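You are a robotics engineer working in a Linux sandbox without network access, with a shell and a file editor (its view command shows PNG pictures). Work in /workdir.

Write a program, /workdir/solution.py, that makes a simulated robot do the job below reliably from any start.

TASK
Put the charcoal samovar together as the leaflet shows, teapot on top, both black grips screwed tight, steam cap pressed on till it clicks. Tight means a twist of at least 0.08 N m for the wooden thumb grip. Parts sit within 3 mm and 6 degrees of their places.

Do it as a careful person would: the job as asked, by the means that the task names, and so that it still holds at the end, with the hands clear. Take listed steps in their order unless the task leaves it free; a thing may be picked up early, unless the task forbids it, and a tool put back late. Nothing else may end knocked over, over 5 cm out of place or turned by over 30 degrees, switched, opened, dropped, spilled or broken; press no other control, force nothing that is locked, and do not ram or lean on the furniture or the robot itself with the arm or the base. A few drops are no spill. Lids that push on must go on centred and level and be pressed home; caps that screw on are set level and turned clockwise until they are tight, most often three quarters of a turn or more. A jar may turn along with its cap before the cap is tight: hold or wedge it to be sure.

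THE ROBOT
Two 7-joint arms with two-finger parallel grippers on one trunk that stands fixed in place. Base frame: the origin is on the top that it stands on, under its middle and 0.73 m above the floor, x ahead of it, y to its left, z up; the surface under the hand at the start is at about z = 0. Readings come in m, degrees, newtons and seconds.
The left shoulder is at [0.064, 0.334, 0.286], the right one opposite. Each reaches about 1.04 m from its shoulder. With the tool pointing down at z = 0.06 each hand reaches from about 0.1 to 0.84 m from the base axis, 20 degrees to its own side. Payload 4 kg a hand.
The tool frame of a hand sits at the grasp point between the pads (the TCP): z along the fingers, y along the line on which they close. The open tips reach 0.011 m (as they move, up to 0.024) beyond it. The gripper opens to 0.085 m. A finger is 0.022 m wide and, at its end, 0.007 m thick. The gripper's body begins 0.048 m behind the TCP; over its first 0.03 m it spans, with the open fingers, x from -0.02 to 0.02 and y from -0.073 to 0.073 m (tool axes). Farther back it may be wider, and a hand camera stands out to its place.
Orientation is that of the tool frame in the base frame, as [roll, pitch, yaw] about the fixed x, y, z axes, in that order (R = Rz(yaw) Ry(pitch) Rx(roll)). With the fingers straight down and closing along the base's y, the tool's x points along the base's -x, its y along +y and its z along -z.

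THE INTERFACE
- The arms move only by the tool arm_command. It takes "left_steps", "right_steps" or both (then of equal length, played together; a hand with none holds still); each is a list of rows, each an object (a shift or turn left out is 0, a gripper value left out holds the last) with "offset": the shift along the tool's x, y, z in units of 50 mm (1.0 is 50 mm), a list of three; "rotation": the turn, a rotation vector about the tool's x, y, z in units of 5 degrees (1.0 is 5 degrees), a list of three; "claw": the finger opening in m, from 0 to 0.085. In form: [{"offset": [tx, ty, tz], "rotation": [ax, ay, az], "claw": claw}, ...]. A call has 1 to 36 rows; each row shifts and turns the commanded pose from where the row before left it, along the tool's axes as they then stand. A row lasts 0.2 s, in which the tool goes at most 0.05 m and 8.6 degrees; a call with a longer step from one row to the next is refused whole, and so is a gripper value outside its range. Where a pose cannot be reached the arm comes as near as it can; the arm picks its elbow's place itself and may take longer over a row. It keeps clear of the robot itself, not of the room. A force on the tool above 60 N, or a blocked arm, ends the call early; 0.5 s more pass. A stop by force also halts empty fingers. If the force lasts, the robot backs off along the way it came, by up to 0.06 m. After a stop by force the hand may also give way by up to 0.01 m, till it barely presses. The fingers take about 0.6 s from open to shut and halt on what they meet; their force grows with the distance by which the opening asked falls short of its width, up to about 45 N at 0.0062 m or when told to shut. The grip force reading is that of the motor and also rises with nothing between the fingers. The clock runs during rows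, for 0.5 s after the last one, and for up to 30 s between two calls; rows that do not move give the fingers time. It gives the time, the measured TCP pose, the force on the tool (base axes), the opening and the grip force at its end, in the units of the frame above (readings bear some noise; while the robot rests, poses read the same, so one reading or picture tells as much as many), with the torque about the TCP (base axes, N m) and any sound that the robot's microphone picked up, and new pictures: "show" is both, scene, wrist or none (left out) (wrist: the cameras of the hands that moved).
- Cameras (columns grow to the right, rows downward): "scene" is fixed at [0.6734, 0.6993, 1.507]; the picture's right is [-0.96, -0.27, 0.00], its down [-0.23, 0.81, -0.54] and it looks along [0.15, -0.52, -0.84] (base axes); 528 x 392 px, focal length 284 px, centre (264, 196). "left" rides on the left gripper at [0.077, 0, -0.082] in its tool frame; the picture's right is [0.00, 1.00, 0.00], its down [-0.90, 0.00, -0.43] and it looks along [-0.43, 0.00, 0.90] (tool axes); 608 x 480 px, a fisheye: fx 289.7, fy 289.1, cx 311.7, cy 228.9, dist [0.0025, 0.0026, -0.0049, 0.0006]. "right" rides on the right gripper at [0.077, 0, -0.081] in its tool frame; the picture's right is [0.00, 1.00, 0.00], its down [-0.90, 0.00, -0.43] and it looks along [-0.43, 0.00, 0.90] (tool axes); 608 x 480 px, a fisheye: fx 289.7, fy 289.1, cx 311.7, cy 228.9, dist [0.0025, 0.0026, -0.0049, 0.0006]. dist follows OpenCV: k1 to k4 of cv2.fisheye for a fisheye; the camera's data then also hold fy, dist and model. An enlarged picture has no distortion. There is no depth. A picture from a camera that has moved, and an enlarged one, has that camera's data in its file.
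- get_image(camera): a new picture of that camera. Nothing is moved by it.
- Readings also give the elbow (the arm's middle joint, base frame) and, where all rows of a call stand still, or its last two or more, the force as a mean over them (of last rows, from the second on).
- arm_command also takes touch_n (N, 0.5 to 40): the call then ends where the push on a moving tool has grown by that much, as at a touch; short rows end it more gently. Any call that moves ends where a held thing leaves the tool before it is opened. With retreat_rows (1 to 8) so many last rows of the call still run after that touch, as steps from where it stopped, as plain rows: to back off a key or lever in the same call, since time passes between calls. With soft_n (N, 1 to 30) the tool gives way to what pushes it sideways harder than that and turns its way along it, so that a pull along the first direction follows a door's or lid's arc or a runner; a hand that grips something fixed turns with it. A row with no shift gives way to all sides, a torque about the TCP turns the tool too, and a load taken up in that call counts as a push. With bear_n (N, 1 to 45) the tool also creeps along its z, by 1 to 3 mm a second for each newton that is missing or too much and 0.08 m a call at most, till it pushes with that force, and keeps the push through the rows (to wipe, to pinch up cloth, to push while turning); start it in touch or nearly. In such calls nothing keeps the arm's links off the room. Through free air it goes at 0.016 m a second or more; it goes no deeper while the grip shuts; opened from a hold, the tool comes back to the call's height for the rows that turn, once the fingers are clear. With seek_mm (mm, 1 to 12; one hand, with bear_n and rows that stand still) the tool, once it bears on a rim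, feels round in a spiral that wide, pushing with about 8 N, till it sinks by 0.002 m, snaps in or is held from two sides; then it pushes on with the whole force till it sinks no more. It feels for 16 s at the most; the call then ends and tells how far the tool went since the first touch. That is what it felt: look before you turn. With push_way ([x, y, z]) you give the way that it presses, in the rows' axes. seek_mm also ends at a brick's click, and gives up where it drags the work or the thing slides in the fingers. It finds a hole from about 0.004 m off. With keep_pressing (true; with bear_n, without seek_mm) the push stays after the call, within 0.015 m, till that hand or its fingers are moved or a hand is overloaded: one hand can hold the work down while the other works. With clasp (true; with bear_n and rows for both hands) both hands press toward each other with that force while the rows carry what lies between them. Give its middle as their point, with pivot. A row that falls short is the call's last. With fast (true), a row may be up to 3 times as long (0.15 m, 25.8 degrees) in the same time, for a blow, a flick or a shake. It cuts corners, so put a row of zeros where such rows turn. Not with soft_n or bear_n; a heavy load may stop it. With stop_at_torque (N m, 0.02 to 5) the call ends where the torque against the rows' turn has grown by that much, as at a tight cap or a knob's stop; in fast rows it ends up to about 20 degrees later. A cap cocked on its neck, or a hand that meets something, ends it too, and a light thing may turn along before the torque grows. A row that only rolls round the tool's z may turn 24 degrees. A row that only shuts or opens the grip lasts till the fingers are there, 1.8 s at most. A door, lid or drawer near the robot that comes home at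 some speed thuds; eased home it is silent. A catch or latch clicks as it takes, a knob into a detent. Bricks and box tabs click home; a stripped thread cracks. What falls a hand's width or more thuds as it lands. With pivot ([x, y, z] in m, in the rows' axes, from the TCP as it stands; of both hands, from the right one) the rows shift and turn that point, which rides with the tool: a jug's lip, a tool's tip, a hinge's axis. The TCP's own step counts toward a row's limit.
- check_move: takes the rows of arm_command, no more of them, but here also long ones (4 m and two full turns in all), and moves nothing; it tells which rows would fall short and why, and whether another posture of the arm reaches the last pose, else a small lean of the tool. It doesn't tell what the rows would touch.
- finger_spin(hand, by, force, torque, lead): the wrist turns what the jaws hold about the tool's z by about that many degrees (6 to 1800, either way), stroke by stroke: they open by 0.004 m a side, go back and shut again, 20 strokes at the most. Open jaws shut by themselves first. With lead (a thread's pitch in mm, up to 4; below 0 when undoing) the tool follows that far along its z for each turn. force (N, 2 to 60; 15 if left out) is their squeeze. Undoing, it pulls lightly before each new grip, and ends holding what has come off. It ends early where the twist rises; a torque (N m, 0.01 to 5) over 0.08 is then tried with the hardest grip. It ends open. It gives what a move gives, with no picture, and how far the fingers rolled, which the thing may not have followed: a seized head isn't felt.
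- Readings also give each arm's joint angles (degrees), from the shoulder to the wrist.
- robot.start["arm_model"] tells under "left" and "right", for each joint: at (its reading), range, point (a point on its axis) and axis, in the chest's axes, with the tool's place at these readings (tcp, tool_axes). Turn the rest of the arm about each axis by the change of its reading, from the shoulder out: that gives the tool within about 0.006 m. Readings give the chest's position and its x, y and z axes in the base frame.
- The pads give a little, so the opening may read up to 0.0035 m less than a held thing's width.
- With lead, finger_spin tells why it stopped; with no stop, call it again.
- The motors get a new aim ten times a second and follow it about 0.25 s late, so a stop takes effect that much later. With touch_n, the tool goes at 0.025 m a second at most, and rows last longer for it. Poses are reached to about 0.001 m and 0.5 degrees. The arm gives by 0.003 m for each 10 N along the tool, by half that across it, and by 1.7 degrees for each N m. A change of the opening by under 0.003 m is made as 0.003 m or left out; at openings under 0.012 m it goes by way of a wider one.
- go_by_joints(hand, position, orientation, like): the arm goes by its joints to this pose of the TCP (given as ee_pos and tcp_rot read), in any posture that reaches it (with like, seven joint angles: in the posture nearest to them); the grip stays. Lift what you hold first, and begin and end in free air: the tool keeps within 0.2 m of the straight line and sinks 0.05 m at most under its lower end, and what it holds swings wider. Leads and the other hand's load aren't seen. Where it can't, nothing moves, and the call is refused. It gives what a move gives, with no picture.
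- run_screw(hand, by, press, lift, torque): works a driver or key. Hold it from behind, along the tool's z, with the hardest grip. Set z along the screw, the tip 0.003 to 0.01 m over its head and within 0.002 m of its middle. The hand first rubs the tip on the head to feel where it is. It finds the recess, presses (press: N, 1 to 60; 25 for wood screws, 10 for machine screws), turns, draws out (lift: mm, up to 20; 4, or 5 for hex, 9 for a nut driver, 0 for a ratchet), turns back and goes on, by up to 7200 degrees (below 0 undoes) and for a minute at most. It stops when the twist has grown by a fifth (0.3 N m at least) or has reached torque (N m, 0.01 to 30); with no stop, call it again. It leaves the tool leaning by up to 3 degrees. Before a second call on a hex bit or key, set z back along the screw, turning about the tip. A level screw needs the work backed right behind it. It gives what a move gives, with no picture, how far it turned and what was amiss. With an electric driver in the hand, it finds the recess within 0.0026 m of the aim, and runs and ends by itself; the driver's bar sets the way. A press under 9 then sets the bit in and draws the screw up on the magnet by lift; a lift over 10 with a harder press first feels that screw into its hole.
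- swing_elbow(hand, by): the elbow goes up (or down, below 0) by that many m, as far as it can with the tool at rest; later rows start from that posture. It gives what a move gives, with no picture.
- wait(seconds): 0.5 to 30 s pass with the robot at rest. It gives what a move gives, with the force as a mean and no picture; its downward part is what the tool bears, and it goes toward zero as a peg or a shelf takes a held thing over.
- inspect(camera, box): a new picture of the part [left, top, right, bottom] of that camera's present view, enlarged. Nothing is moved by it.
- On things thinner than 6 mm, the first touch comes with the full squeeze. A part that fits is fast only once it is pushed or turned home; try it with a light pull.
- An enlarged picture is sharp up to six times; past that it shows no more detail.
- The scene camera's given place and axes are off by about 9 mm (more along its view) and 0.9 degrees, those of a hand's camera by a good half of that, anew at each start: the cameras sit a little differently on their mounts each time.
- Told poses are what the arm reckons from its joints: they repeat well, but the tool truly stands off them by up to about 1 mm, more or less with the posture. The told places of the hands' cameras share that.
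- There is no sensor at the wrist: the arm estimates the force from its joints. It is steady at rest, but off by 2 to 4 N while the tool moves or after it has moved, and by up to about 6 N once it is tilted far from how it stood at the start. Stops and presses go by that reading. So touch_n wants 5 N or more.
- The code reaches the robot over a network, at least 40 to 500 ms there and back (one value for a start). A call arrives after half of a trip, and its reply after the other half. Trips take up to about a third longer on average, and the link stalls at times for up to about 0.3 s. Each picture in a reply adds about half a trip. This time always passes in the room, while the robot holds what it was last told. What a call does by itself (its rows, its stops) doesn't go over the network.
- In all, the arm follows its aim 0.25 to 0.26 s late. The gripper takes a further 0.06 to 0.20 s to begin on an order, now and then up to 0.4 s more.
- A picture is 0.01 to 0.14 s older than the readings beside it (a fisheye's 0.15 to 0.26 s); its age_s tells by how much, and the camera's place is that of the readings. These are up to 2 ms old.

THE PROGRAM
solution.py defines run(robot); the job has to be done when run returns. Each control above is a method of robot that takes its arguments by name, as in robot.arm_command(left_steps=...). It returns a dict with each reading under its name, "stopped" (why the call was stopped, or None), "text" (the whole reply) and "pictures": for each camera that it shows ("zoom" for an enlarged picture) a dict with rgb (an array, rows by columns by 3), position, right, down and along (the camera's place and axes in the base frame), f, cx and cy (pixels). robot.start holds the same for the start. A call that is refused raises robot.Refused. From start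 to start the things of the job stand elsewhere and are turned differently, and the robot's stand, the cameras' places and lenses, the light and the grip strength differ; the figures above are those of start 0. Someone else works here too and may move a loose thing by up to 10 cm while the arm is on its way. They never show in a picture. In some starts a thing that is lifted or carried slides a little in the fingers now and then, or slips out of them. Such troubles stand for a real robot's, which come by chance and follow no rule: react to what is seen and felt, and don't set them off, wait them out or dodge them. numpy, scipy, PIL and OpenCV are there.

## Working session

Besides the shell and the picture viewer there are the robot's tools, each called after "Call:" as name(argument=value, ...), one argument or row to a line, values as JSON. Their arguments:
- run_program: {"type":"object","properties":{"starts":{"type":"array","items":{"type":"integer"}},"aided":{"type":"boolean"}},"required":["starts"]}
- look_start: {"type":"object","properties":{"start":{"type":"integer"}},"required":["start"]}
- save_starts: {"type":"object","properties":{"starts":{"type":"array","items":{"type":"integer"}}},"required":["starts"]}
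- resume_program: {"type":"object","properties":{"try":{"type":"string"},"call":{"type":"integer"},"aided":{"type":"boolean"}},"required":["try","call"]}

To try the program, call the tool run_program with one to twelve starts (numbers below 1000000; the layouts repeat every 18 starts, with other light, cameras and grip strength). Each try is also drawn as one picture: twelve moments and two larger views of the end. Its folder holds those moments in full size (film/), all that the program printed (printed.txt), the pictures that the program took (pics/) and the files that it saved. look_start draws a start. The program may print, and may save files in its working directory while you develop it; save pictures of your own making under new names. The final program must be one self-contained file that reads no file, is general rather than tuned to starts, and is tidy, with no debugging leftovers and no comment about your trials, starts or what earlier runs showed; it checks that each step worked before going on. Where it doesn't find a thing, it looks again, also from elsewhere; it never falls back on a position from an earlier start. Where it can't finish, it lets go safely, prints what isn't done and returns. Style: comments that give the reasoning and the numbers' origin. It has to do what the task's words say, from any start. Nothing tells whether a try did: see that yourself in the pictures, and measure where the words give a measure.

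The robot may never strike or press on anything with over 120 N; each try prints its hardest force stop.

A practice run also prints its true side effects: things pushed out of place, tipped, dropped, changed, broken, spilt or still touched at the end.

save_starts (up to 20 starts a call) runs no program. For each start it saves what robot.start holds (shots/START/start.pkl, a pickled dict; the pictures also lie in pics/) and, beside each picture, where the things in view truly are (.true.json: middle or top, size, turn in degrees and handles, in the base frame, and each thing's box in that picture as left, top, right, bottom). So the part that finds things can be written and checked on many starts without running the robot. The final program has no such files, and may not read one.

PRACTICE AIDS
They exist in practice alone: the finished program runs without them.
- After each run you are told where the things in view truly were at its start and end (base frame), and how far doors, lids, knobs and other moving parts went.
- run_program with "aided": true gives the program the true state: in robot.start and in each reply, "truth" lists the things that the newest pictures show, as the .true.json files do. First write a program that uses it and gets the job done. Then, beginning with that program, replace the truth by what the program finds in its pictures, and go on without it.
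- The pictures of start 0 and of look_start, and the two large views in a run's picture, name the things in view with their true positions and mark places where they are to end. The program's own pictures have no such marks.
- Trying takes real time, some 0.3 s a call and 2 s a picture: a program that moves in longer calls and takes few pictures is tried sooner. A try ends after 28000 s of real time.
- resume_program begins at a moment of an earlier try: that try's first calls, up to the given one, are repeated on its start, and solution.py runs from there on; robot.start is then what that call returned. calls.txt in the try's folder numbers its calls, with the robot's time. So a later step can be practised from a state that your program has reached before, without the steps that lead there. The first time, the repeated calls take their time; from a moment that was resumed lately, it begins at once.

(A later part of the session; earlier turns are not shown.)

```bash
cd /workdir && cat dev/src/50_arm.py dev/src/60_scene.py
```

```text
# ---------------------------------------------------------------- one arm

UPPER_ARM, FOREARM, WRIST = 0.4209, 0.3144, 0.3096  # from the joints' places in robot.start["arm_model"]
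PACE = 0.04  # m to a row in free air: four fifths of what is allowed


def lean_of(tools):
    return angle_between(tools[..., :3, 2], -Z)


def lean_and_yaw(poses):
    """Splits tool poses into the swing from straight down (a rotation vector) and the heading of x before it."""
    x, z = poses[..., :3, 0], poses[..., :3, 2]
    return (unit(np.cross(-Z, z)) * angle_between(-Z, z)[..., None],
            heading(x + x[..., 2:] / (1.0001 - z[..., 2:]) * (z - Z)))


def tool_pose(position, yaw, lean=np.zeros(3)):
    return shift(position) @ turn(lean) @ standing((0, 0, 0), yaw + np.pi) @ DOWN


def rows_needed(path, pace=PACE):
    """How many rows it takes to each pose of a path, with at most pace (m) and 7.5 degrees to a row."""
    steps = inverse(path[:-1]) @ path[1:]
    return np.cumsum([0, *np.maximum(np.linalg.norm(steps[:, :3, 3], axis=1) / pace,
                                     np.linalg.norm(rotation_vector(steps), axis=1) / (7.5 * DEG))])


class Arm:
    def __init__(self, robot, side):
        self.robot, self.side = robot, side
        start = robot.start
        chest = frame(np.transpose(start["chest axes"]), start["chest position"])
        self.shoulder = carry(chest, start["arm_model"][side]["point"][1])
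        self.lens = start["pictures"][side]
        self.fix = np.eye(4)  # the camera's true place in its told axes
        self.load = self.held = None  # the part in the fingers, and its pose in the tool's axes
        self.clicked = False
        # Home lies beside the work and above the leaflet, with every joint far from its end.
        outward = np.sign(self.shoulder[1]) * 25 * DEG
        self.home = tool_pose(self.shoulder + 0.42 * level(outward) + 0.085 * Z, outward)
        self.note(start)

    def note(self, reply):
        """Takes in a reply. Returns whether it ended at the touch or the twist that was asked for."""
        self.reply, self.opening = reply, reply[self.side + "_opening"]
        axes = Rotation.from_euler("xyz", reply[self.side + "_tcp_rot"], degrees=True).as_matrix()
        self.pose = frame(axes, reply[self.side + "_ee_pos"])
        self.clicked |= any(sound in str(reply.get("heard")) for sound in ("snap", "click"))
        if reply["stopped"] and "asked" not in reply["stopped"]:
            raise Trouble(f"the {self.side} arm was stopped ({reply['stopped']})")
        return bool(reply["stopped"])

    def forearm(self, poses):
        """With the elbow up: the wrist's place as seen from the shoulder, and the direction from the elbow to it."""
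        wrist = poses[..., :3, 3] - WRIST * poses[..., :3, 2] - self.shoulder
        span = np.linalg.norm(wrist, axis=-1, keepdims=True)
        pitch = np.arcsin(wrist[..., 2:] / span) - np.arccos(
            np.clip((span ** 2 + FOREARM ** 2 - UPPER_ARM ** 2) / (2 * span * FOREARM), -1, 1))
        return wrist, np.cos(pitch) * level(heading(wrist)) + np.sin(pitch) * Z

    def posture(self, poses):
        """The span from shoulder to wrist, the wrist's bearing and bend, and the tool's roll."""
        wrist, along = self.forearm(poses)
        return (np.linalg.norm(wrist, axis=-1), heading(wrist), angle_between(along, poses[..., :3, 2]),
                wrap(lean_and_yaw(poses)[1] - heading(wrist)))

    def forearm_points(self, poses, swings=(-25, 0, 25)):
        """Points on the forearm (48 mm in radius), with the elbow swung aside from its top by each of swings."""
        wrist, along = self.forearm(poses)
        side = unit(np.cross(Z, wrist))
        grid = [(-back, *0.048 * level(t * DEG)[:2]) for back in np.arange(-0.03, FOREARM + 0.05, 0.04)
                for t in range(0, 360, 45)]
        points = grid @ np.stack([along, side, np.cross(side, along)], -2)
        return (self.shoulder + wrist)[..., None, :] + np.concatenate(
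            [carry(turn(unit(wrist) * angle * DEG), points) for angle in swings], -2)

    def bulk(self, poses):
        """Points on the hand, its load and the forearm, for each of the tool's poses."""
        points = hand_points(self.opening, 14)
        if self.load:
            points = np.concatenate([points, carry(self.held, self.load.shape.cloud)])
        return np.concatenate([carry(poses, points), self.forearm_points(poses)], -2)

    def strain(self, poses):
        """How near tool poses come to the joints' ends: 0 at ease, about 1 at a limit, infinite beyond it."""
        span, _, bend, roll = self.posture(poses)
        # The elbow's range gives spans of 0.25 to 0.735 m; the wrist bends by 117 and rolls by 175 degrees.
        room = np.array([(span - 0.26) / 0.05, (0.725 - span) / 0.04, (115 * DEG - bend) / (12 * DEG),
                         (165 * DEG - np.abs(roll)) / (80 * DEG)])
        return np.where((room > 0).all(0), (np.maximum(1 - room, 0) ** 2).sum(0), np.inf)

    def rows(self, poses):
        steps = inverse(np.array([self.pose, *poses[:-1]])) @ poses
        return [{"offset": list(offset / 0.05), "rotation": list(vector / (5 * DEG))}
                for offset, vector in zip(steps[:, :3, 3], rotation_vector(steps))]

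    def command(self, rows, **options):
        return self.note(self.robot.arm_command(**{self.side + "_steps": rows}, **options))

    def can_follow(self, poses):
        return "fall short" not in self.robot.check_move(**{self.side + "_steps": self.rows(poses)})["text"]

    def curve(self, goal, count, first=np.zeros(3), second=np.zeros(3)):
        """Poses from here to goal along a cubic curve, whose two control points are pulled off the straight line."""
        u = np.linspace(0, 1, count)[:, None]
        ends = np.array([self.pose, goal])
        (here, there), (leans, yaws), (_, bearings, _, rolls) = ends[:, :3, 3], lean_and_yaw(ends), self.posture(ends)
        position = here + u * (there - here) + 3 * u * (1 - u) * ((1 - u) * first + u * second)
        # Going by the wrist's roll, not by the shorter way round, keeps the last joint off its end.
        sweep = wrap(yaws[1] - yaws[0])
        if abs(sweep) > 20 * DEG:
            sweep = rolls[1] - rolls[0] + wrap(bearings[1] - bearings[0])
        return tool_pose(position, yaws[0] + u[:, 0] * sweep, leans[0] + u * (leans[1] - leans[0]))

    def follow(self, path, pace=PACE, **options):
        """Runs along a dense path. Returns whether a touch ended it."""
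        effort = rows_needed(path, pace)
        ends = np.linspace(0, effort[-1], int(effort[-1] / 31) + 2)
        for begin, end in zip(ends, ends[1:]):
            # Two slower rows ease each end of a call, and two that stand still let the arm settle.
            count = int(end - begin) + 3
            speed = np.minimum(np.minimum(np.arange(1, count + 1), np.arange(count, 0, -1)), 3)
            marks = np.searchsorted(effort, begin + (end - begin) * np.cumsum(speed) / speed.sum() - 1e-9)
            if self.command(self.rows(path[marks]) + [{}] * 2, **options):
                return True
        return False

    def slide(self, goal, pace=0.02, **options):
        """Goes straight to goal."""
        return self.follow(self.curve(goal, 1000), pace, **options)

    def sink(self, tool, high, low, pace, force):
        """Goes to high over tool and on down to low, or to a touch. It is one call, as each adds 0.3 mm of error."""
        path = np.concatenate([self.curve(raised(tool, high), 200), raised(tool, np.linspace(high, low, 800))])
        # A push that grows slowly may pass unfelt, but the arm yields to it and stays short of its aim.
        return self.follow(path, pace, touch_n=force) or self.pose[2, 3] > path[-1, 2, 3] + 2.5 * MM

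    def roll(self, angle):
        """Rolls about the tool's z, at most 22 degrees to a row."""
        count = int(abs(angle) / (22 * DEG)) + 1
        self.command([{"rotation": [0, 0, angle / count / (5 * DEG)]}] * count + [{}])

    def fingers(self, opening):
        self.command([{"claw": float(min(opening, OPEN))}])

    def lift_elbow(self):
        """Swings the elbow back to its top, if it has strayed from there."""
        wrist, along = self.forearm(self.pose)
        if np.linalg.norm(self.shoulder + wrist - FOREARM * along - self.reply[self.side + "_elbow"]) > 0.07:
            with contextlib.suppress(self.robot.Refused):  # it is as high as it can get
                self.note(self.robot.swing_elbow(hand=self.side, by=0.3))

    def unwind(self):
        """Goes home by the joints, into the posture with the elbow up and the wrist's roll in mid range."""
        angles = Rotation.from_matrix(self.home[:3, :3]).as_euler("xyz", degrees=True)
        self.note(self.robot.go_by_joints(hand=self.side, position=list(self.home[:3, 3]), orientation=list(angles),
                                          like=[-25, 15, 0, 80, 0, 85, 0]))

    def view(self, picture):
        view = View(picture, self.fix)
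        hide_hand(view, self.opening)
        # The camera's told place is steadier than the tool's reading.
        self.pose = view.told @ inverse(MOUNT)
        return view

    def glance(self):
        return self.view(self.robot.get_image(camera=self.side)["pictures"][self.side])

    def look(self, point, radius):
        """An enlarged picture of the ball of that radius round point."""
        x, y, z = carry(inverse(self.pose @ MOUNT @ self.fix), point)
        # The fisheye maps angles off its axis evenly to pixels; a box under 102 px would show no more detail.
        middle = [self.lens["cx"], self.lens["cy"]] + self.lens["f"] * np.arctan2(np.hypot(x, y), z) * unit([x, y])
        half = np.clip(1.08 * self.lens["f"] * np.arctan2(radius, np.linalg.norm([x, y, z])), 51, 220)
        middle = np.clip(middle, half, np.array(self.lens["rgb"].shape[1::-1]) - half)
        box = [int(v) for v in (*(middle - half), *(middle + half))]
        picture = self.robot.inspect(camera=self.side, box=box)["pictures"]["zoom"]
        # A very wide box, once straightened, shows less in its middle than the whole picture does.
        return self.view(picture) if picture["f"] > self.lens["f"] else self.glance()


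# ---------------------------------------------------------------- the table, and ways across it

class Scene:
    """What is known to stand where, and how an arm gets about among it."""

    def __init__(self, robot):
        self.robot, self.random = robot, np.random.default_rng(0)
        self.arms = [Arm(robot, "left"), Arm(robot, "right")]
        self.body, self.parts = samovar_set()
        self.key, self.cover, *self.grips, self.cap = self.parts[:5]
        self.pot = self.parts[7]
        self.board, self.peg, self.leaflet = furnishings()
        self.refused = []  # (arm, pose) that the arm turned out not to reach
        # The robot's own feet: one under each shoulder, and its mast at the origin.
        self.posts = [Thing("post", Shape([rod((0, 0, 0), (0, 0, 340), 52)]), shift(place * (1, 1, 0)))
                      for place in (np.zeros(3), *(arm.shoulder for arm in self.arms))]

    def things(self, *but):
        """All that stands somewhere known, apart from the board."""
        loads = [arm.load for arm in self.arms]
        return [thing for thing in (self.body, *self.parts, self.peg, self.leaflet, *self.posts)
                if thing.pose is not None and thing not in (*but, *loads)]

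    def move(self, thing, pose):
        """Notes a new pose of a thing, and takes what is mounted on it along."""
        for part in self.parts:
            if part.mounted and part.host is thing:
                self.move(part, pose @ inverse(thing.pose) @ part.pose)
        thing.pose = pose

    def with_fittings(self, thing):
        """A thing as one with the pieces mounted on it whose places do not hang on how any part has turned."""
        carried, whole = [thing], {"edged": list(thing.shape.edged), "tubes": list(thing.shape.tubes)}
        members = {thing}
        for part in self.parts:  # hosts come before what they carry
            if part.mounted and part.host in carried:
                carried.append(part)
                for kind, pieces in whole.items():
                    for profile, pose in getattr(part.shape, kind):
                        pose = inverse(thing.pose) @ part.pose @ pose
                        if (part.round and part.host is thing) or apart(pose[:3, 3], 0) < 5 * MM:
                            pieces.append((profile, pose))
                            members.add(part)
        whole = Thing(thing.name, Shape(*whole.values(), blunt=thing.shape.blunt / DEG), thing.pose)
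        whole.members = members
        return whole

    def gap(self, points, things):
        """The least distance of each group of points (last two axes) from the things, up to FAR."""
        flat = points.reshape(-1, 3)
        gap, low, high = np.full(len(flat), FAR), flat.min(0), flat.max(0)
        for thing in things:
            if np.linalg.norm(thing.middle - np.clip(thing.middle, low, high)) < thing.shape.radius + FAR:
                gap = np.minimum(gap, thing.shape.distance(carry(inverse(thing.pose), flat)))
        return gap.reshape(points.shape[:-1]).min(-1)

    def ground(self, points, margin=2 * MM):
        """The height of the table or the board under points; the board counts as margin wider."""
        if self.leaflet.pose is None:  # until the tallest thing has been found, it may stand anywhere
            return np.full(points.shape[:-1], self.leaflet.shape.high[2])
        return BOARD_TOP * (np.abs(carry(inverse(self.board.pose), points)[..., :2]) < BOARD_HALF + margin).all(-1)

    def height(self, points):
        """The least height of each group of points over the ground."""
        return (points[..., 2] - self.ground(points)).min(-1)

    def route(self, arm, goal):
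        """Clear curves to goal, as the pulls on their control points, the shortest first."""
        random = np.random.default_rng(0)
        across = (goal[:3, 3] - arm.pose[:3, 3]) * (1, 1, 0) / 3
        choices = []
        for size in np.linspace(0, 1, 160):
            # Most curves rise first and come down last; some also bow sideways, round what is too tall to cross.
            bow = size * random.normal(0, 0.14, 3) * (1, 1, 0)
            pulls = [bow + size * (random.normal(0, 0.04, 3) + random.uniform(0, 0.45) * Z)
                     + random.uniform(0, min(1, 4 * size)) * sign * across for sign in (-1, 1)]
            path = arm.curve(goal, 40, *pulls)
            run = np.cumsum([0, *np.linalg.norm(np.diff(path[:, :3, 3], axis=0), axis=1)])
            strain = arm.strain(path[2:])
            if np.isfinite(strain).all():
                choices.append((run[-1] + 0.05 * strain.mean(), pulls, path, run))
        for _, pulls, path, run in sorted(choices, key=lambda choice: choice[0]):
            points = arm.bulk(path)
            gap = np.minimum(self.gap(points, self.things()), self.height(points))
            # A way keeps 25 mm off everything, except where its ends are nearer than that.
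            needed = np.minimum(np.minimum(gap[0] + 0.25 * run, gap[-1] + 0.25 * (run[-1] - run)) - 2 * MM, 25 * MM)
            if (gap >= needed).all():
                yield pulls

    def travel(self, arm, goal, onward=()):
        """Takes the hand to goal by a clear way, if it can go on from there through the poses onward."""
        for pulls in itertools.islice(self.route(arm, goal), 4):
            if arm.can_follow(np.array([*arm.curve(goal, 21, *pulls)[1:], *onward])):
                self.go_along(arm, arm.curve(goal, 1501, *pulls), [goal, *onward][-1])
                return True
        return False

    def go_along(self, arm, path, purpose):
        """Follows a path. If the arm is blocked, it backs off, and the pose that it was bound for is given up."""
        # As the hand turns, the elbow may swing out by 90 degrees. Where the forearm could then touch something,
        # the arm halts every five rows to lift the elbow.
        points = arm.forearm_points(path[::30], (-90, -70, -50, 50, 70, 90))
        risky = np.minimum(self.gap(points, self.things()), self.height(points)) < 20 * MM
        effort, halts = rows_needed(path), []
        for k in 30 * np.flatnonzero(risky[1:]):
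            if not halts or effort[k + 30] - effort[halts[-1]] > 5:
                halts.append(k)
        for begin, end in itertools.pairwise(sorted({0, *halts, len(path) - 1})):
            if begin in halts:
                arm.lift_elbow()
            try:
                arm.follow(path[begin:end + 1])
            except Trouble:
                if "left the tool" not in arm.reply["stopped"]:
                    self.refused.append((arm, purpose))
                    done = np.abs(path - arm.pose).sum((1, 2)).argmin()
                    arm.follow(path[done::-1][:500], PACE / 2)
                raise
        if risky[-1]:
            arm.lift_elbow()

    def step_back(self):
        """Takes both hands from their start, level and over everything, to near home, and sets the joints in order."""
        for arm in self.arms:
            arm.follow(arm.curve(frame(arm.pose[:3, :3], arm.home[:3, 3] * (1, 0.8, 1)), 500))
            arm.unwind()

    def go_home(self, arm):
        if not self.travel(arm, arm.home):
            raise Trouble(f"the {arm.side} arm finds no way home")

    def reach(self, arm, goal, onward=()):
        """Travels with the other arm out of the way. If no way leads there, it tries again from home, unwound."""
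        for other in self.arms:
            if other is not arm and np.linalg.norm(other.pose[:3, 3] - other.home[:3, 3]) > 0.03:
                self.go_home(other)
        if self.travel(arm, goal, onward):
            return True
        self.go_home(arm)
        if not arm.load:
            arm.unwind()
        return self.travel(arm, goal, onward)

    def vantage(self, point, distance, radius=0.02, arms=None, unlike=()):
        """Takes a camera to where it sees a ball round point from about that distance; returns its arm.

        It looks as nearly straight down as is easy, and at least 25 degrees otherwise than the views in unlike.
        """
        random, count, choices = self.random, 1500, []
        for arm in arms or self.arms:
            slant = random.uniform(0, 50 * DEG, count)
            back = np.sin(slant)[:, None] * level(random.uniform(0, 2 * np.pi, count)) + np.outer(np.cos(slant), Z)
            eyes = point + back * distance * random.uniform(0.9, 1.3, (count, 1))
            lean = random.normal(0, 12 * DEG, (count, 3)) * (1, 1, 0) + 0.5 * np.cross(-Z, -back)
            tools = tool_pose(eyes, heading(point - arm.shoulder) + random.uniform(-2.4, 2.4, count), lean)
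            tools = tools @ shift(-MOUNT[:3, 3])
            # The picture is free from about 20 degrees outward of the fingers' line to 30 inward, where they show.
            x, y, z = np.einsum("nij,ni->jn", tools[:, :3, :3], -back)
            spare = np.minimum(25 * DEG - np.abs(np.arctan2(x, z) + 5 * DEG), 40 * DEG - np.abs(np.arctan2(y, z)))
            good = (spare > min(radius / distance, 18 * DEG)) & (self.height(carry(tools, [0.03 * Z])) > 0.015)
            for view in unlike:
                good &= angle_between(back, view.camera[:3, 3] - point) > 25 * DEG
            tools, eyes = tools[good], eyes[good]
            cost = (arm.strain(tools) + (slant[good] / (35 * DEG)) ** 2 + (lean_of(tools) / (50 * DEG)) ** 2
                    + 4 * np.linalg.norm(eyes - point, axis=1) + 1.5 * apart(tools[:, :3, 3], arm.pose[:3, 3])
                    + 0.2 * np.linalg.norm(rotation_vector(inverse(arm.pose) @ tools), axis=1))
            choices += [(c, arm, tool, eye) for c, tool, eye in zip(cost, tools, eyes) if np.isfinite(c)]
        others = [thing for thing in self.things() if np.linalg.norm(thing.middle - point) > 0.01]
        choices = sorted(choices, key=lambda choice: choice[0])[:150]
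        for k, (cost, arm, tool, eye) in enumerate(choices):
            sight = self.gap(np.linspace(point + 0.04 * unit(eye - point), eye, 25), others)
            choices[k] = (cost + 60 * max(min(radius, FAR) - sight, 0), arm, tool)
        clear = ((arm, tool) for _, arm, tool in sorted(choices, key=lambda choice: choice[0])
                 if self.gap(arm.bulk(tool), self.things()) > 20 * MM)
        for arm, tool in itertools.islice(clear, 6):
            if self.reach(arm, tool):
                return arm
        raise Trouble("no place to look from is within reach")
```

```bash
cd /workdir && cat dev/src/65_eyes.py dev/src/67_find.py
```

```text
# ---------------------------------------------------------------- keeping track of things by sight

THERE = 0.35  # a thing meets 0.5 to 0.9 of its edges where it is expected, and under 0.15 when it is gone


def spread(across, up, tilt, spin):
    """How far a thing may be off: in mm across and along its axis, in degrees of tilt and about its axis."""
    return np.array([across * MM, across * MM, up * MM, tilt * DEG, tilt * DEG, spin * DEG])


class Eyes(Scene):
    def aim(self, views, thing, pose):
        """Tells the views which things stand in the way of one that is looked for at pose."""
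        middle = carry(pose, thing.shape.middle)
        placed = [(other, other.pose) for other in self.things(*thing.members)]
        placed += [(arm.load, arm.pose @ arm.held) for arm in self.arms if arm.load not in (None, thing)]
        for view in views:
            eye, view.blockers = view.camera[:3, 3], []
            for other, at in placed:
                centre = carry(at, other.shape.middle)
                closest = eye + np.clip((centre - eye) @ (middle - eye) / np.sum((middle - eye) ** 2), 0, 1) * (middle - eye)
                if len(other.shape.bands) and np.linalg.norm(centre - closest) < other.shape.radius + thing.shape.radius:
                    view.blockers.append((other.shape, inverse(view.camera) @ at))

    def refit(self, thing, views, pose, allowed, reach=0.0, pivot=None):
        """Fits a thing near pose. With reach, its place in the last view is first searched for that far around."""
        self.aim(views, thing, pose)
        pivot = pose @ shift(thing.shape.middle[2] * Z) if pivot is None else pivot
        # Coarse rounds draw a fit in from farther, but may also draw a good one off to a neighbouring edge.
        starts = [(FINE, np.zeros(6)), (COARSE + FINE, np.zeros(6))]
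        for guess in search(thing.shape, views[-1], [pose], reach, 0.6 * MM, 1) if reach else ():
            found = carry(guess, thing.shape.middle)
            moved, ray = (found - np.array([carry(pose, thing.shape.middle), views[-1].camera[:3, 3]])) @ pivot[:3, :3]
            # The search cannot tell depth, so the likeliest place on the line of sight is taken.
            weighted = ray / (allowed[:3] + 1e-6) ** 2
            starts.append((COARSE + FINE, np.r_[moved - ray * (moved @ weighted) / (ray @ weighted), 0, 0, 0]))
        return max((fit(thing.shape, views, pose, allowed, widths, pivot, x) for widths, x in starts),
                   key=lambda match: match.share)

    def spun(self, thing, views, pose, most=180):
        """The pose turned about its axis, by up to most degrees, to where the thing's details fit best."""
        core, details = thing.shape.split()
        self.aim(views, thing, pose)
        for view in views:
            view.blockers.append((core, inverse(view.camera) @ pose))
        # Steps of 2 degrees bring a detail 55 mm off the axis to within 1 mm of its place.
        guesses = pose @ standing((0, 0, 0), np.arange(-most, most, 2) * DEG)
        turns = [heading((inverse(pose) @ guess)[:3, 0])
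                 for guess in search(details, views[-1], guesses, 1.2 * MM, 1.2 * MM, 12)]
        matches = [fit(details, views, pose @ turn(Z * angle), spread(0.5, 0.5, 0, 3), (4, 3, 2, 1.5, 1)) for angle in turns]
        self.aim(views, thing, pose)
        best = max(matches, key=lambda match: match.merit, default=Match(pose, 0, 0))
        return pose @ turn(Z * heading((inverse(pose) @ best.pose)[:3, 0]))

    def calibrate(self, arm):
        """Measures how the arm's camera sits on its mount, from four views of the open body. Returns these."""
        body, views, seen = self.body, [], []
        top = carry(body.pose, 0.18 * Z)
        outward = heading(top - arm.shoulder)
        # Rolling the hand shows the mount's sideways error and tilt; shifting it shows the error in its roll.
        for roll, beside in ((-100, 0.04), (-10, -0.05), (10, 0.05), (100, -0.04)):
            yaw = outward + roll * DEG
            position = top + 0.12 * Z + beside * level(yaw + np.pi / 2)
            position -= max(0, apart(position, arm.shoulder) - 0.6) * level(outward)
            if self.reach(arm, tool_pose(position, yaw)):
                view = arm.look(top - 0.02 * Z, 0.125)
                match = self.refit(body, [view], body.pose, spread(15, 15, 1.5, 3), 30 * MM)
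                if match.share > 0.5:
                    views.append(view)
                    seen.append(inverse(view.camera) @ match.pose)
        if len(views) < 3:
            raise Trouble(f"the {arm.side} camera does not make out the body")

        def place(x, view):
            return inverse(view.told @ nudge(x[6:])) @ body.pose @ nudge(x[:6])

        marks = np.array([(0, 0, 200), (0, 70, 165), (70, -40, 165), (-70, -40, 165)]) * MM
        allowed = np.r_[spread(20, 0, 0, 5), spread(8, 12, 1, 1)]
        x = allowed * least_squares(lambda u: np.r_[u, np.ravel([
            carry(place(allowed * u, view), marks) - carry(pose, marks) for view, pose in zip(views, seen)]) / (0.3 * MM)],
            np.zeros(12)).x
        x, share, _ = solve(body.shape, views, place, allowed, FINE, x)
        if share < 0.5:
            raise Trouble(f"the {arm.side} camera's views of the body do not agree")
        arm.fix, body.pose = nudge(x[6:]), body.pose @ nudge(x[:6])
        return views

    def check_standing(self, thing, views, reach, turning, alone=False):
        """Looks for a thing that stands flat at a known height and may have turned by about turning degrees.

        If it is still there, its pose is brought up to date.
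        """
        whole, pose = thing if alone else self.with_fittings(thing), thing.pose
        if turning > 5 and not thing.round:
            pose = self.spun(whole, views, pose, turning)
        match = self.refit(whole, views, pose, spread(2, 0, 0, 0 if thing.round else min(turning, 2)), reach)
        if match.share > THERE:
            self.move(thing, match.pose)
        return match.share > THERE

    def check_body(self, arm, turning):
        """Measures the body from where the hand is, which cancels the error of the arm's reckoning around there."""
        view = arm.look(carry(self.body.pose, 0.16 * Z), 0.135)
        return self.check_standing(self.body, [view], 15 * MM, turning), view

    def check_load(self, arm):
        """Measures how the part lies in the fingers: the pads fix it along y, but it may slide and tip between them."""
        part = arm.load
        view = arm.look(carry(arm.pose @ arm.held, part.shape.middle), part.shape.radius + 12 * MM)
        pose, pivot = arm.pose @ arm.held, arm.pose @ shift((tip_reach(arm.opening) - 5 * MM) * Z)
        allowed = np.r_[np.array([2, 0.5, 1]) * MM, np.array([0.3, 3, 0.5]) * DEG]
        match = self.refit(part, [view], pose, allowed, 5 * MM, pivot)
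        if match.share < 0.6:
            tipped = pivot @ turn(np.outer(np.arange(-48, 49, 6) * DEG, Y)) @ inverse(pivot) @ pose
            for guess in search(part.shape, view, tipped, 12 * MM, 1 * MM, 5):
                # The search cannot tell depth, so the part is put back between the pads before it is fitted.
                guess = shift(pivot[:3, 1] * (pivot[:3, 1] @ (pose - guess)[:3, 3])) @ guess
                other = fit(part.shape, [view], guess, allowed * (2, 1, 4, 1, 2, 1), COARSE + FINE, pivot)
                if other.share > match.share + 0.05:
                    match = other
        if match.share < THERE:
            raise Trouble("it is not seen in the fingers")
        arm.held = inverse(arm.pose) @ match.pose


# ---------------------------------------------------------------- finding things

# The ground on which parts are looked for, in the board's axes, at about the height of a part's middle.
FIELD = np.stack(np.meshgrid(np.arange(-0.56, 0.56, CELL), np.arange(-0.27, 0.27, CELL), [0.022]), -1)[:, :, 0]


class Finder(Eyes):
    def __init__(self, robot):
        super().__init__(robot)
        self.glances = [(arm, arm.view(arm.lens)) for arm in self.arms]

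    def get_bearings(self):
        """Finds the body, measures both cameras' mounts on it, then finds the board and the leaflet."""
        self.glances += [(arm, arm.glance()) for arm in self.arms]
        self.find_body([view for _, view in self.glances])
        close = []
        for arm in self.arms:
            close += [(arm, view) for view in self.calibrate(arm)]
            self.glances.append((arm, arm.glance()))
        for arm, view in self.glances + close:
            view.camera = view.told @ arm.fix
        # Only the tap tells the body's front from its back, and any one view may hide it.
        body, views = self.body, [view for _, view in close]
        body.pose = max(body.pose @ spins(2), key=lambda pose: fit(body.shape, views, pose, spread(1, 1, 0, 1), FINE).merit)
        views = [view for _, view in self.glances]
        poses = table_poses(range(0, 180, 5))
        bears_body = (np.abs(carry(inverse(poses), [self.body.pose[:3, 3]])[:, 0, :2]) < BOARD_HALF).all(1)
        self.find_flat(self.board, BOARD_CORNERS, poses[bears_body], views)
        # The leaflet stands to be read: behind one of the board's edges, and facing the board.
        poses = table_poses(range(0, 360, 6))
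        ahead, foot = (np.abs(carry(inverse(self.board.pose) @ poses, [(0, -d, 0)])[:, 0, :2]) for d in (0.25, 0))
        self.find_flat(self.leaflet, LEAFLET_CORNERS, poses[(ahead < BOARD_HALF).all(1) & (foot > BOARD_HALF).any(1)], views)

    def find_body(self, views):
        """The body is the one tall brass thing: all pictures are less pale just inside its wall than just outside."""
        shape = self.body.shape if self.body.pose is None else self.with_fittings(self.body).shape
        poses, ring = table_poses([0], BOARD_TOP), level(np.arange(12) * 30 * DEG)

        def wall(width):
            return [np.concatenate([r * ring + h * Z for h in (0.09, 0.15)]) for r in (0.08 + width, 0.071 - width)]

        for attempt in range(6):
            pose = roughly(views, wall, poses)
            arm = self.vantage(carry(pose, 0.15 * Z), 0.26, 0.12)
            view = arm.look(carry(pose, 0.15 * Z), 0.16)
            match = max((fit(shape, [view], guess, spread(15, 10, 1, 5))
                         for guess in search(shape, view, pose @ spins(36), 0.06, 2.5 * MM, 8)),
                        key=lambda match: match.merit)
            if match.share > 0.5:
                self.move(self.body, upright(match.pose, BOARD_TOP))
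                return
            views = [*views, arm.glance()]
            if attempt % 2:  # each place gets two looks
                poses = poses[apart(poses[:, :3, 3], pose[:3, 3]) > 0.06]
        raise Trouble("the body is not found")

    def keep_track_of_body(self):
        """Looks at the body from above, and finds it anew if it has been moved. Returns the arm that looked."""
        for _ in range(3):
            arm = self.vantage(carry(self.body.pose, 0.16 * Z), 0.28, 0.12)
            seen, view = self.check_body(arm, 2)
            if seen:
                return arm, view
            self.find_body([arm.glance()])
        raise Trouble("the body is not where it seems to be")

    def find_flat(self, thing, corners, poses, views):
        """Finds the board or the leaflet, and looks at it from elsewhere until another look changes nothing."""
        last, near = np.full(3, np.inf), []
        for _ in range(8):
            pose = roughly(views, lambda width: border(corners * MM, width), poses)
            match = fit(thing.shape, views, pose, spread(10, 0, 0, 2), COARSE + FINE, pose)
            middle = carry(match.pose, thing.shape.middle)
            if apart(middle, last) < 0.03:
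                # Whole pictures meet 0.3 to 0.7 of the outline at the right place, and about 0.1 at a wrong one.
                if match.share > 0.2:
                    thing.pose = match.pose
                    return
                poses = poses[apart(carry(poses, [thing.shape.middle])[:, 0], middle) > 0.05]
            last, near = middle, [self.vantage(middle, 0.42, 0.15, unlike=near).glance()]
            views += near
        raise Trouble(f"the {thing.name} is not found")

    def proposals(self, view):
        """Which cells of the field a whole picture shows well, and the spots there that nothing known explains."""
        to_camera, ground = inverse(view.camera), carry(self.board.pose, FIELD)
        known = covered(view, [carry(to_camera @ thing.pose, cloud) for thing in self.things()
                               for cloud in thing.shape.clouds], 2)
        pixels = view.project(ground)
        shown = sample(view.free * ~known, pixels, cv2.INTER_NEAREST) > 0
        # A spot near the picture's border or the fingers is left for a view that shows the whole of it.
        whole = sample(cv2.erode(view.free, np.ones((51, 51), np.uint8)), pixels, cv2.INTER_NEAREST) > 0
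        near = shown & whole & (angle_between(view.camera[:3, 3] - ground, Z) < 40 * DEG)
        return near, [(contrast, ground[tuple(cell)])
                      for contrast, cell in blobs(sample(log_colours(view.rgb, 0.7), pixels), shown) if near[tuple(cell)]]

    def find(self, wanted, around=None):
        """Looks over the table, from around outward, until the wanted things have been found."""
        ground = carry(self.board.pose, FIELD)
        beyond = np.linalg.norm(np.maximum(np.abs(FIELD[..., :2]) - BOARD_HALF, 0), axis=2)
        likely = np.exp(-beyond / 0.04) * (1 if around is None else np.exp(-apart(ground, around) / 0.1))
        for faintest, distance in ((0.2, 0.33), (0.12, 0.27), (0.07, 0.3)):
            unseen = likely.copy()
            for _ in range(10):
                if all(thing.pose is not None for thing in wanted):
                    return
                taken = self.gap(ground[::4, ::4, None] + np.outer([0, 0.06, 0.12], Z), self.things()) < 0.02
                unseen *= ~np.kron(taken, np.ones((4, 4), bool))[:len(unseen)]
                worth = cv2.GaussianBlur(unseen, (0, 0), 0.07 / CELL) * (unseen > 0) * self.random.uniform(0.9, 1, unseen.shape)
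                point = ground[np.unravel_index(worth.argmax(), worth.shape)]
                unseen[apart(ground, point) < 0.04] = 0
                arm = self.vantage(point, distance, 0.1)
                view, tried = arm.glance(), []
                near, spots = self.proposals(view)
                unseen[near] = 0
                while any(thing.pose is None for thing in wanted):
                    spots = [spot for spot in spots if spot[0] > faintest and all(apart(spot[1], p) > 0.02 for p in tried)]
                    if not spots or len(tried) > 11:
                        break
                    tried.append(spots[0][1])
                    if self.identify(arm, tried[-1]):
                        spots = self.proposals(view)[1]

    def identify(self, arm, point):
        """Looks closely at a spot, for the two large parts first. Returns whether a missing thing was found there."""
        for large, radius in ((True, 0.13), (False, 0.07)):
            missing = [thing for thing in (*self.parts, self.peg) if thing.pose is None and thing.large == large]
            if missing:
                view = arm.look(point, radius)
                match, thing = max(((self.recognise(thing, view, point), thing) for thing in missing),
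                                   key=lambda pair: pair[0].merit * pair[0].sure)
                if match.sure:
                    thing.pose = match.pose
                    return True
        return False

    def recognise(self, thing, view, point):
        """The best fit of a thing that rests on the ground and covers point: standing, upside down, or anyhow."""
        shape, eye = thing.shape, view.camera[:3, 3]
        scale = view.f / np.linalg.norm(point - eye)
        blur = np.clip(shape.radius / 18, 1 * MM, 3 * MM)
        widths = np.geomspace(max(0.1 * shape.radius * scale, 4), 1.5, 7)
        if thing.large:
            groups = [([Z], 36, 3), (directions(80)[1:6], 12, 3)]  # these can only be picked up when nearly upright
        else:
            groups = [([Z], 36, 3), ([-Z], 12, 1), (directions(200 if thing.round else 110)[1:-1], 10, 14)]
        self.aim([view], thing, shift(point - shape.middle))
        finalists = [Match(shift(point), 0, 0)]
        for axes, count, keep in groups:
            turns = spins(1) if thing.round else spins(count)[:count // len(thing.turns)]
            ways = (np.array([swing(Z, axis) for axis in axes])[:, None] @ turns).reshape(-1, 4, 4)
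            found = search(shape, view, shift(point) @ ways @ shift(-shape.middle), 0.8 * shape.radius + 6 * MM, blur, keep)
            if len(axes) == 1:
                found = [frame((swing(pose[:3, 2], axes[0]) @ pose)[:3, :3], pose[:3, 3]) for pose in found]
            rough = [self.rest_fit(thing, view, there, widths, 9) for pose in found for there in self.settled(thing, pose, eye)]
            rough = [match for match in rough if self.covers(thing, view, match.pose, point)]
            if rough:
                pose = max(rough, key=lambda match: match.merit).pose
                match = self.rest_fit(thing, view, pose, FINE)
                if thing.large and match.share > 0.4:
                    match = self.rest_fit(thing, view, self.spun(thing, [view], match.pose), FINE)
                finalists.append(match)
        return max(finalists, key=lambda match: match.worth)

    def examine(self, arm, part):
        """Looks at a loose part from where the hand is, and brings its pose up to date or forgets it."""
        view = arm.look(part.middle, part.shape.radius + 20 * MM)
        anew = self.recognise(part, view, part.middle)
        same = self.rest_fit(part, view, part.pose)
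        match = anew if anew.sure and anew.worth > 1.03 * same.worth else same
        if match.share < 0.45:
            part.forget()
            raise Trouble("it is no longer where it was")
        part.pose = nearest(match.pose @ (spins(360) if part.round else part.turns), part.pose)

    def settled(self, thing, pose, eye):
        """The pose slid along the line of sight until the thing rests on the board, or on the table beside it."""
        ray = carry(pose, thing.shape.middle) - eye
        for height in (BOARD_TOP, 0):
            there = shift(ray * (height - carry(pose, thing.shape.cloud)[:, 2].min()) / ray[2]) @ pose
            borne = self.ground(carry(there, thing.shape.middle), 4 * MM) > 0
            points = carry(there, thing.shape.cloud)
            if borne if height else (points[:, 2] - self.ground(points, -4 * MM)).min() > -4 * MM:
                yield there

    def rest_fit(self, thing, view, pose, widths=COARSE + FINE, spacing=5):
        """Fits a thing that rests on the ground: one that stands flat has a known height and no tilt."""
        allowed = spread(4, 0.3, 0, 0 if thing.round else 8) if is_flat(pose) else spread(4, 2, 8, 8)
        match = fit(thing.shape, [view], pose, allowed, widths, shift(carry(pose, thing.shape.middle[2] * Z)), spacing=spacing)
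        # Resting on the ground tells its distance better than its size in the picture does.
        for there in self.settled(thing, match.pose, view.camera[:3, 3]):
            if alike(there, match.pose, 5 * MM, 1 * DEG):
                return match._replace(pose=there)
        return match

    def covers(self, thing, view, pose, point):
        """Whether the thing has room at pose, most of it would be in the picture, and in front of point or near it."""
        if self.gap(carry(pose, thing.shape.cloud), self.things(thing)) < -6 * MM:
            return False
        pixels = view.project(carry(pose, thing.shape.cloud))
        beside = -cv2.pointPolygonTest(cv2.convexHull(pixels.astype(np.float32)), view.project(point), True)
        return view.sees(pixels).mean() > 0.6 and beside < 8 * MM * view.f / np.linalg.norm(point - view.camera[:3, 3])
```

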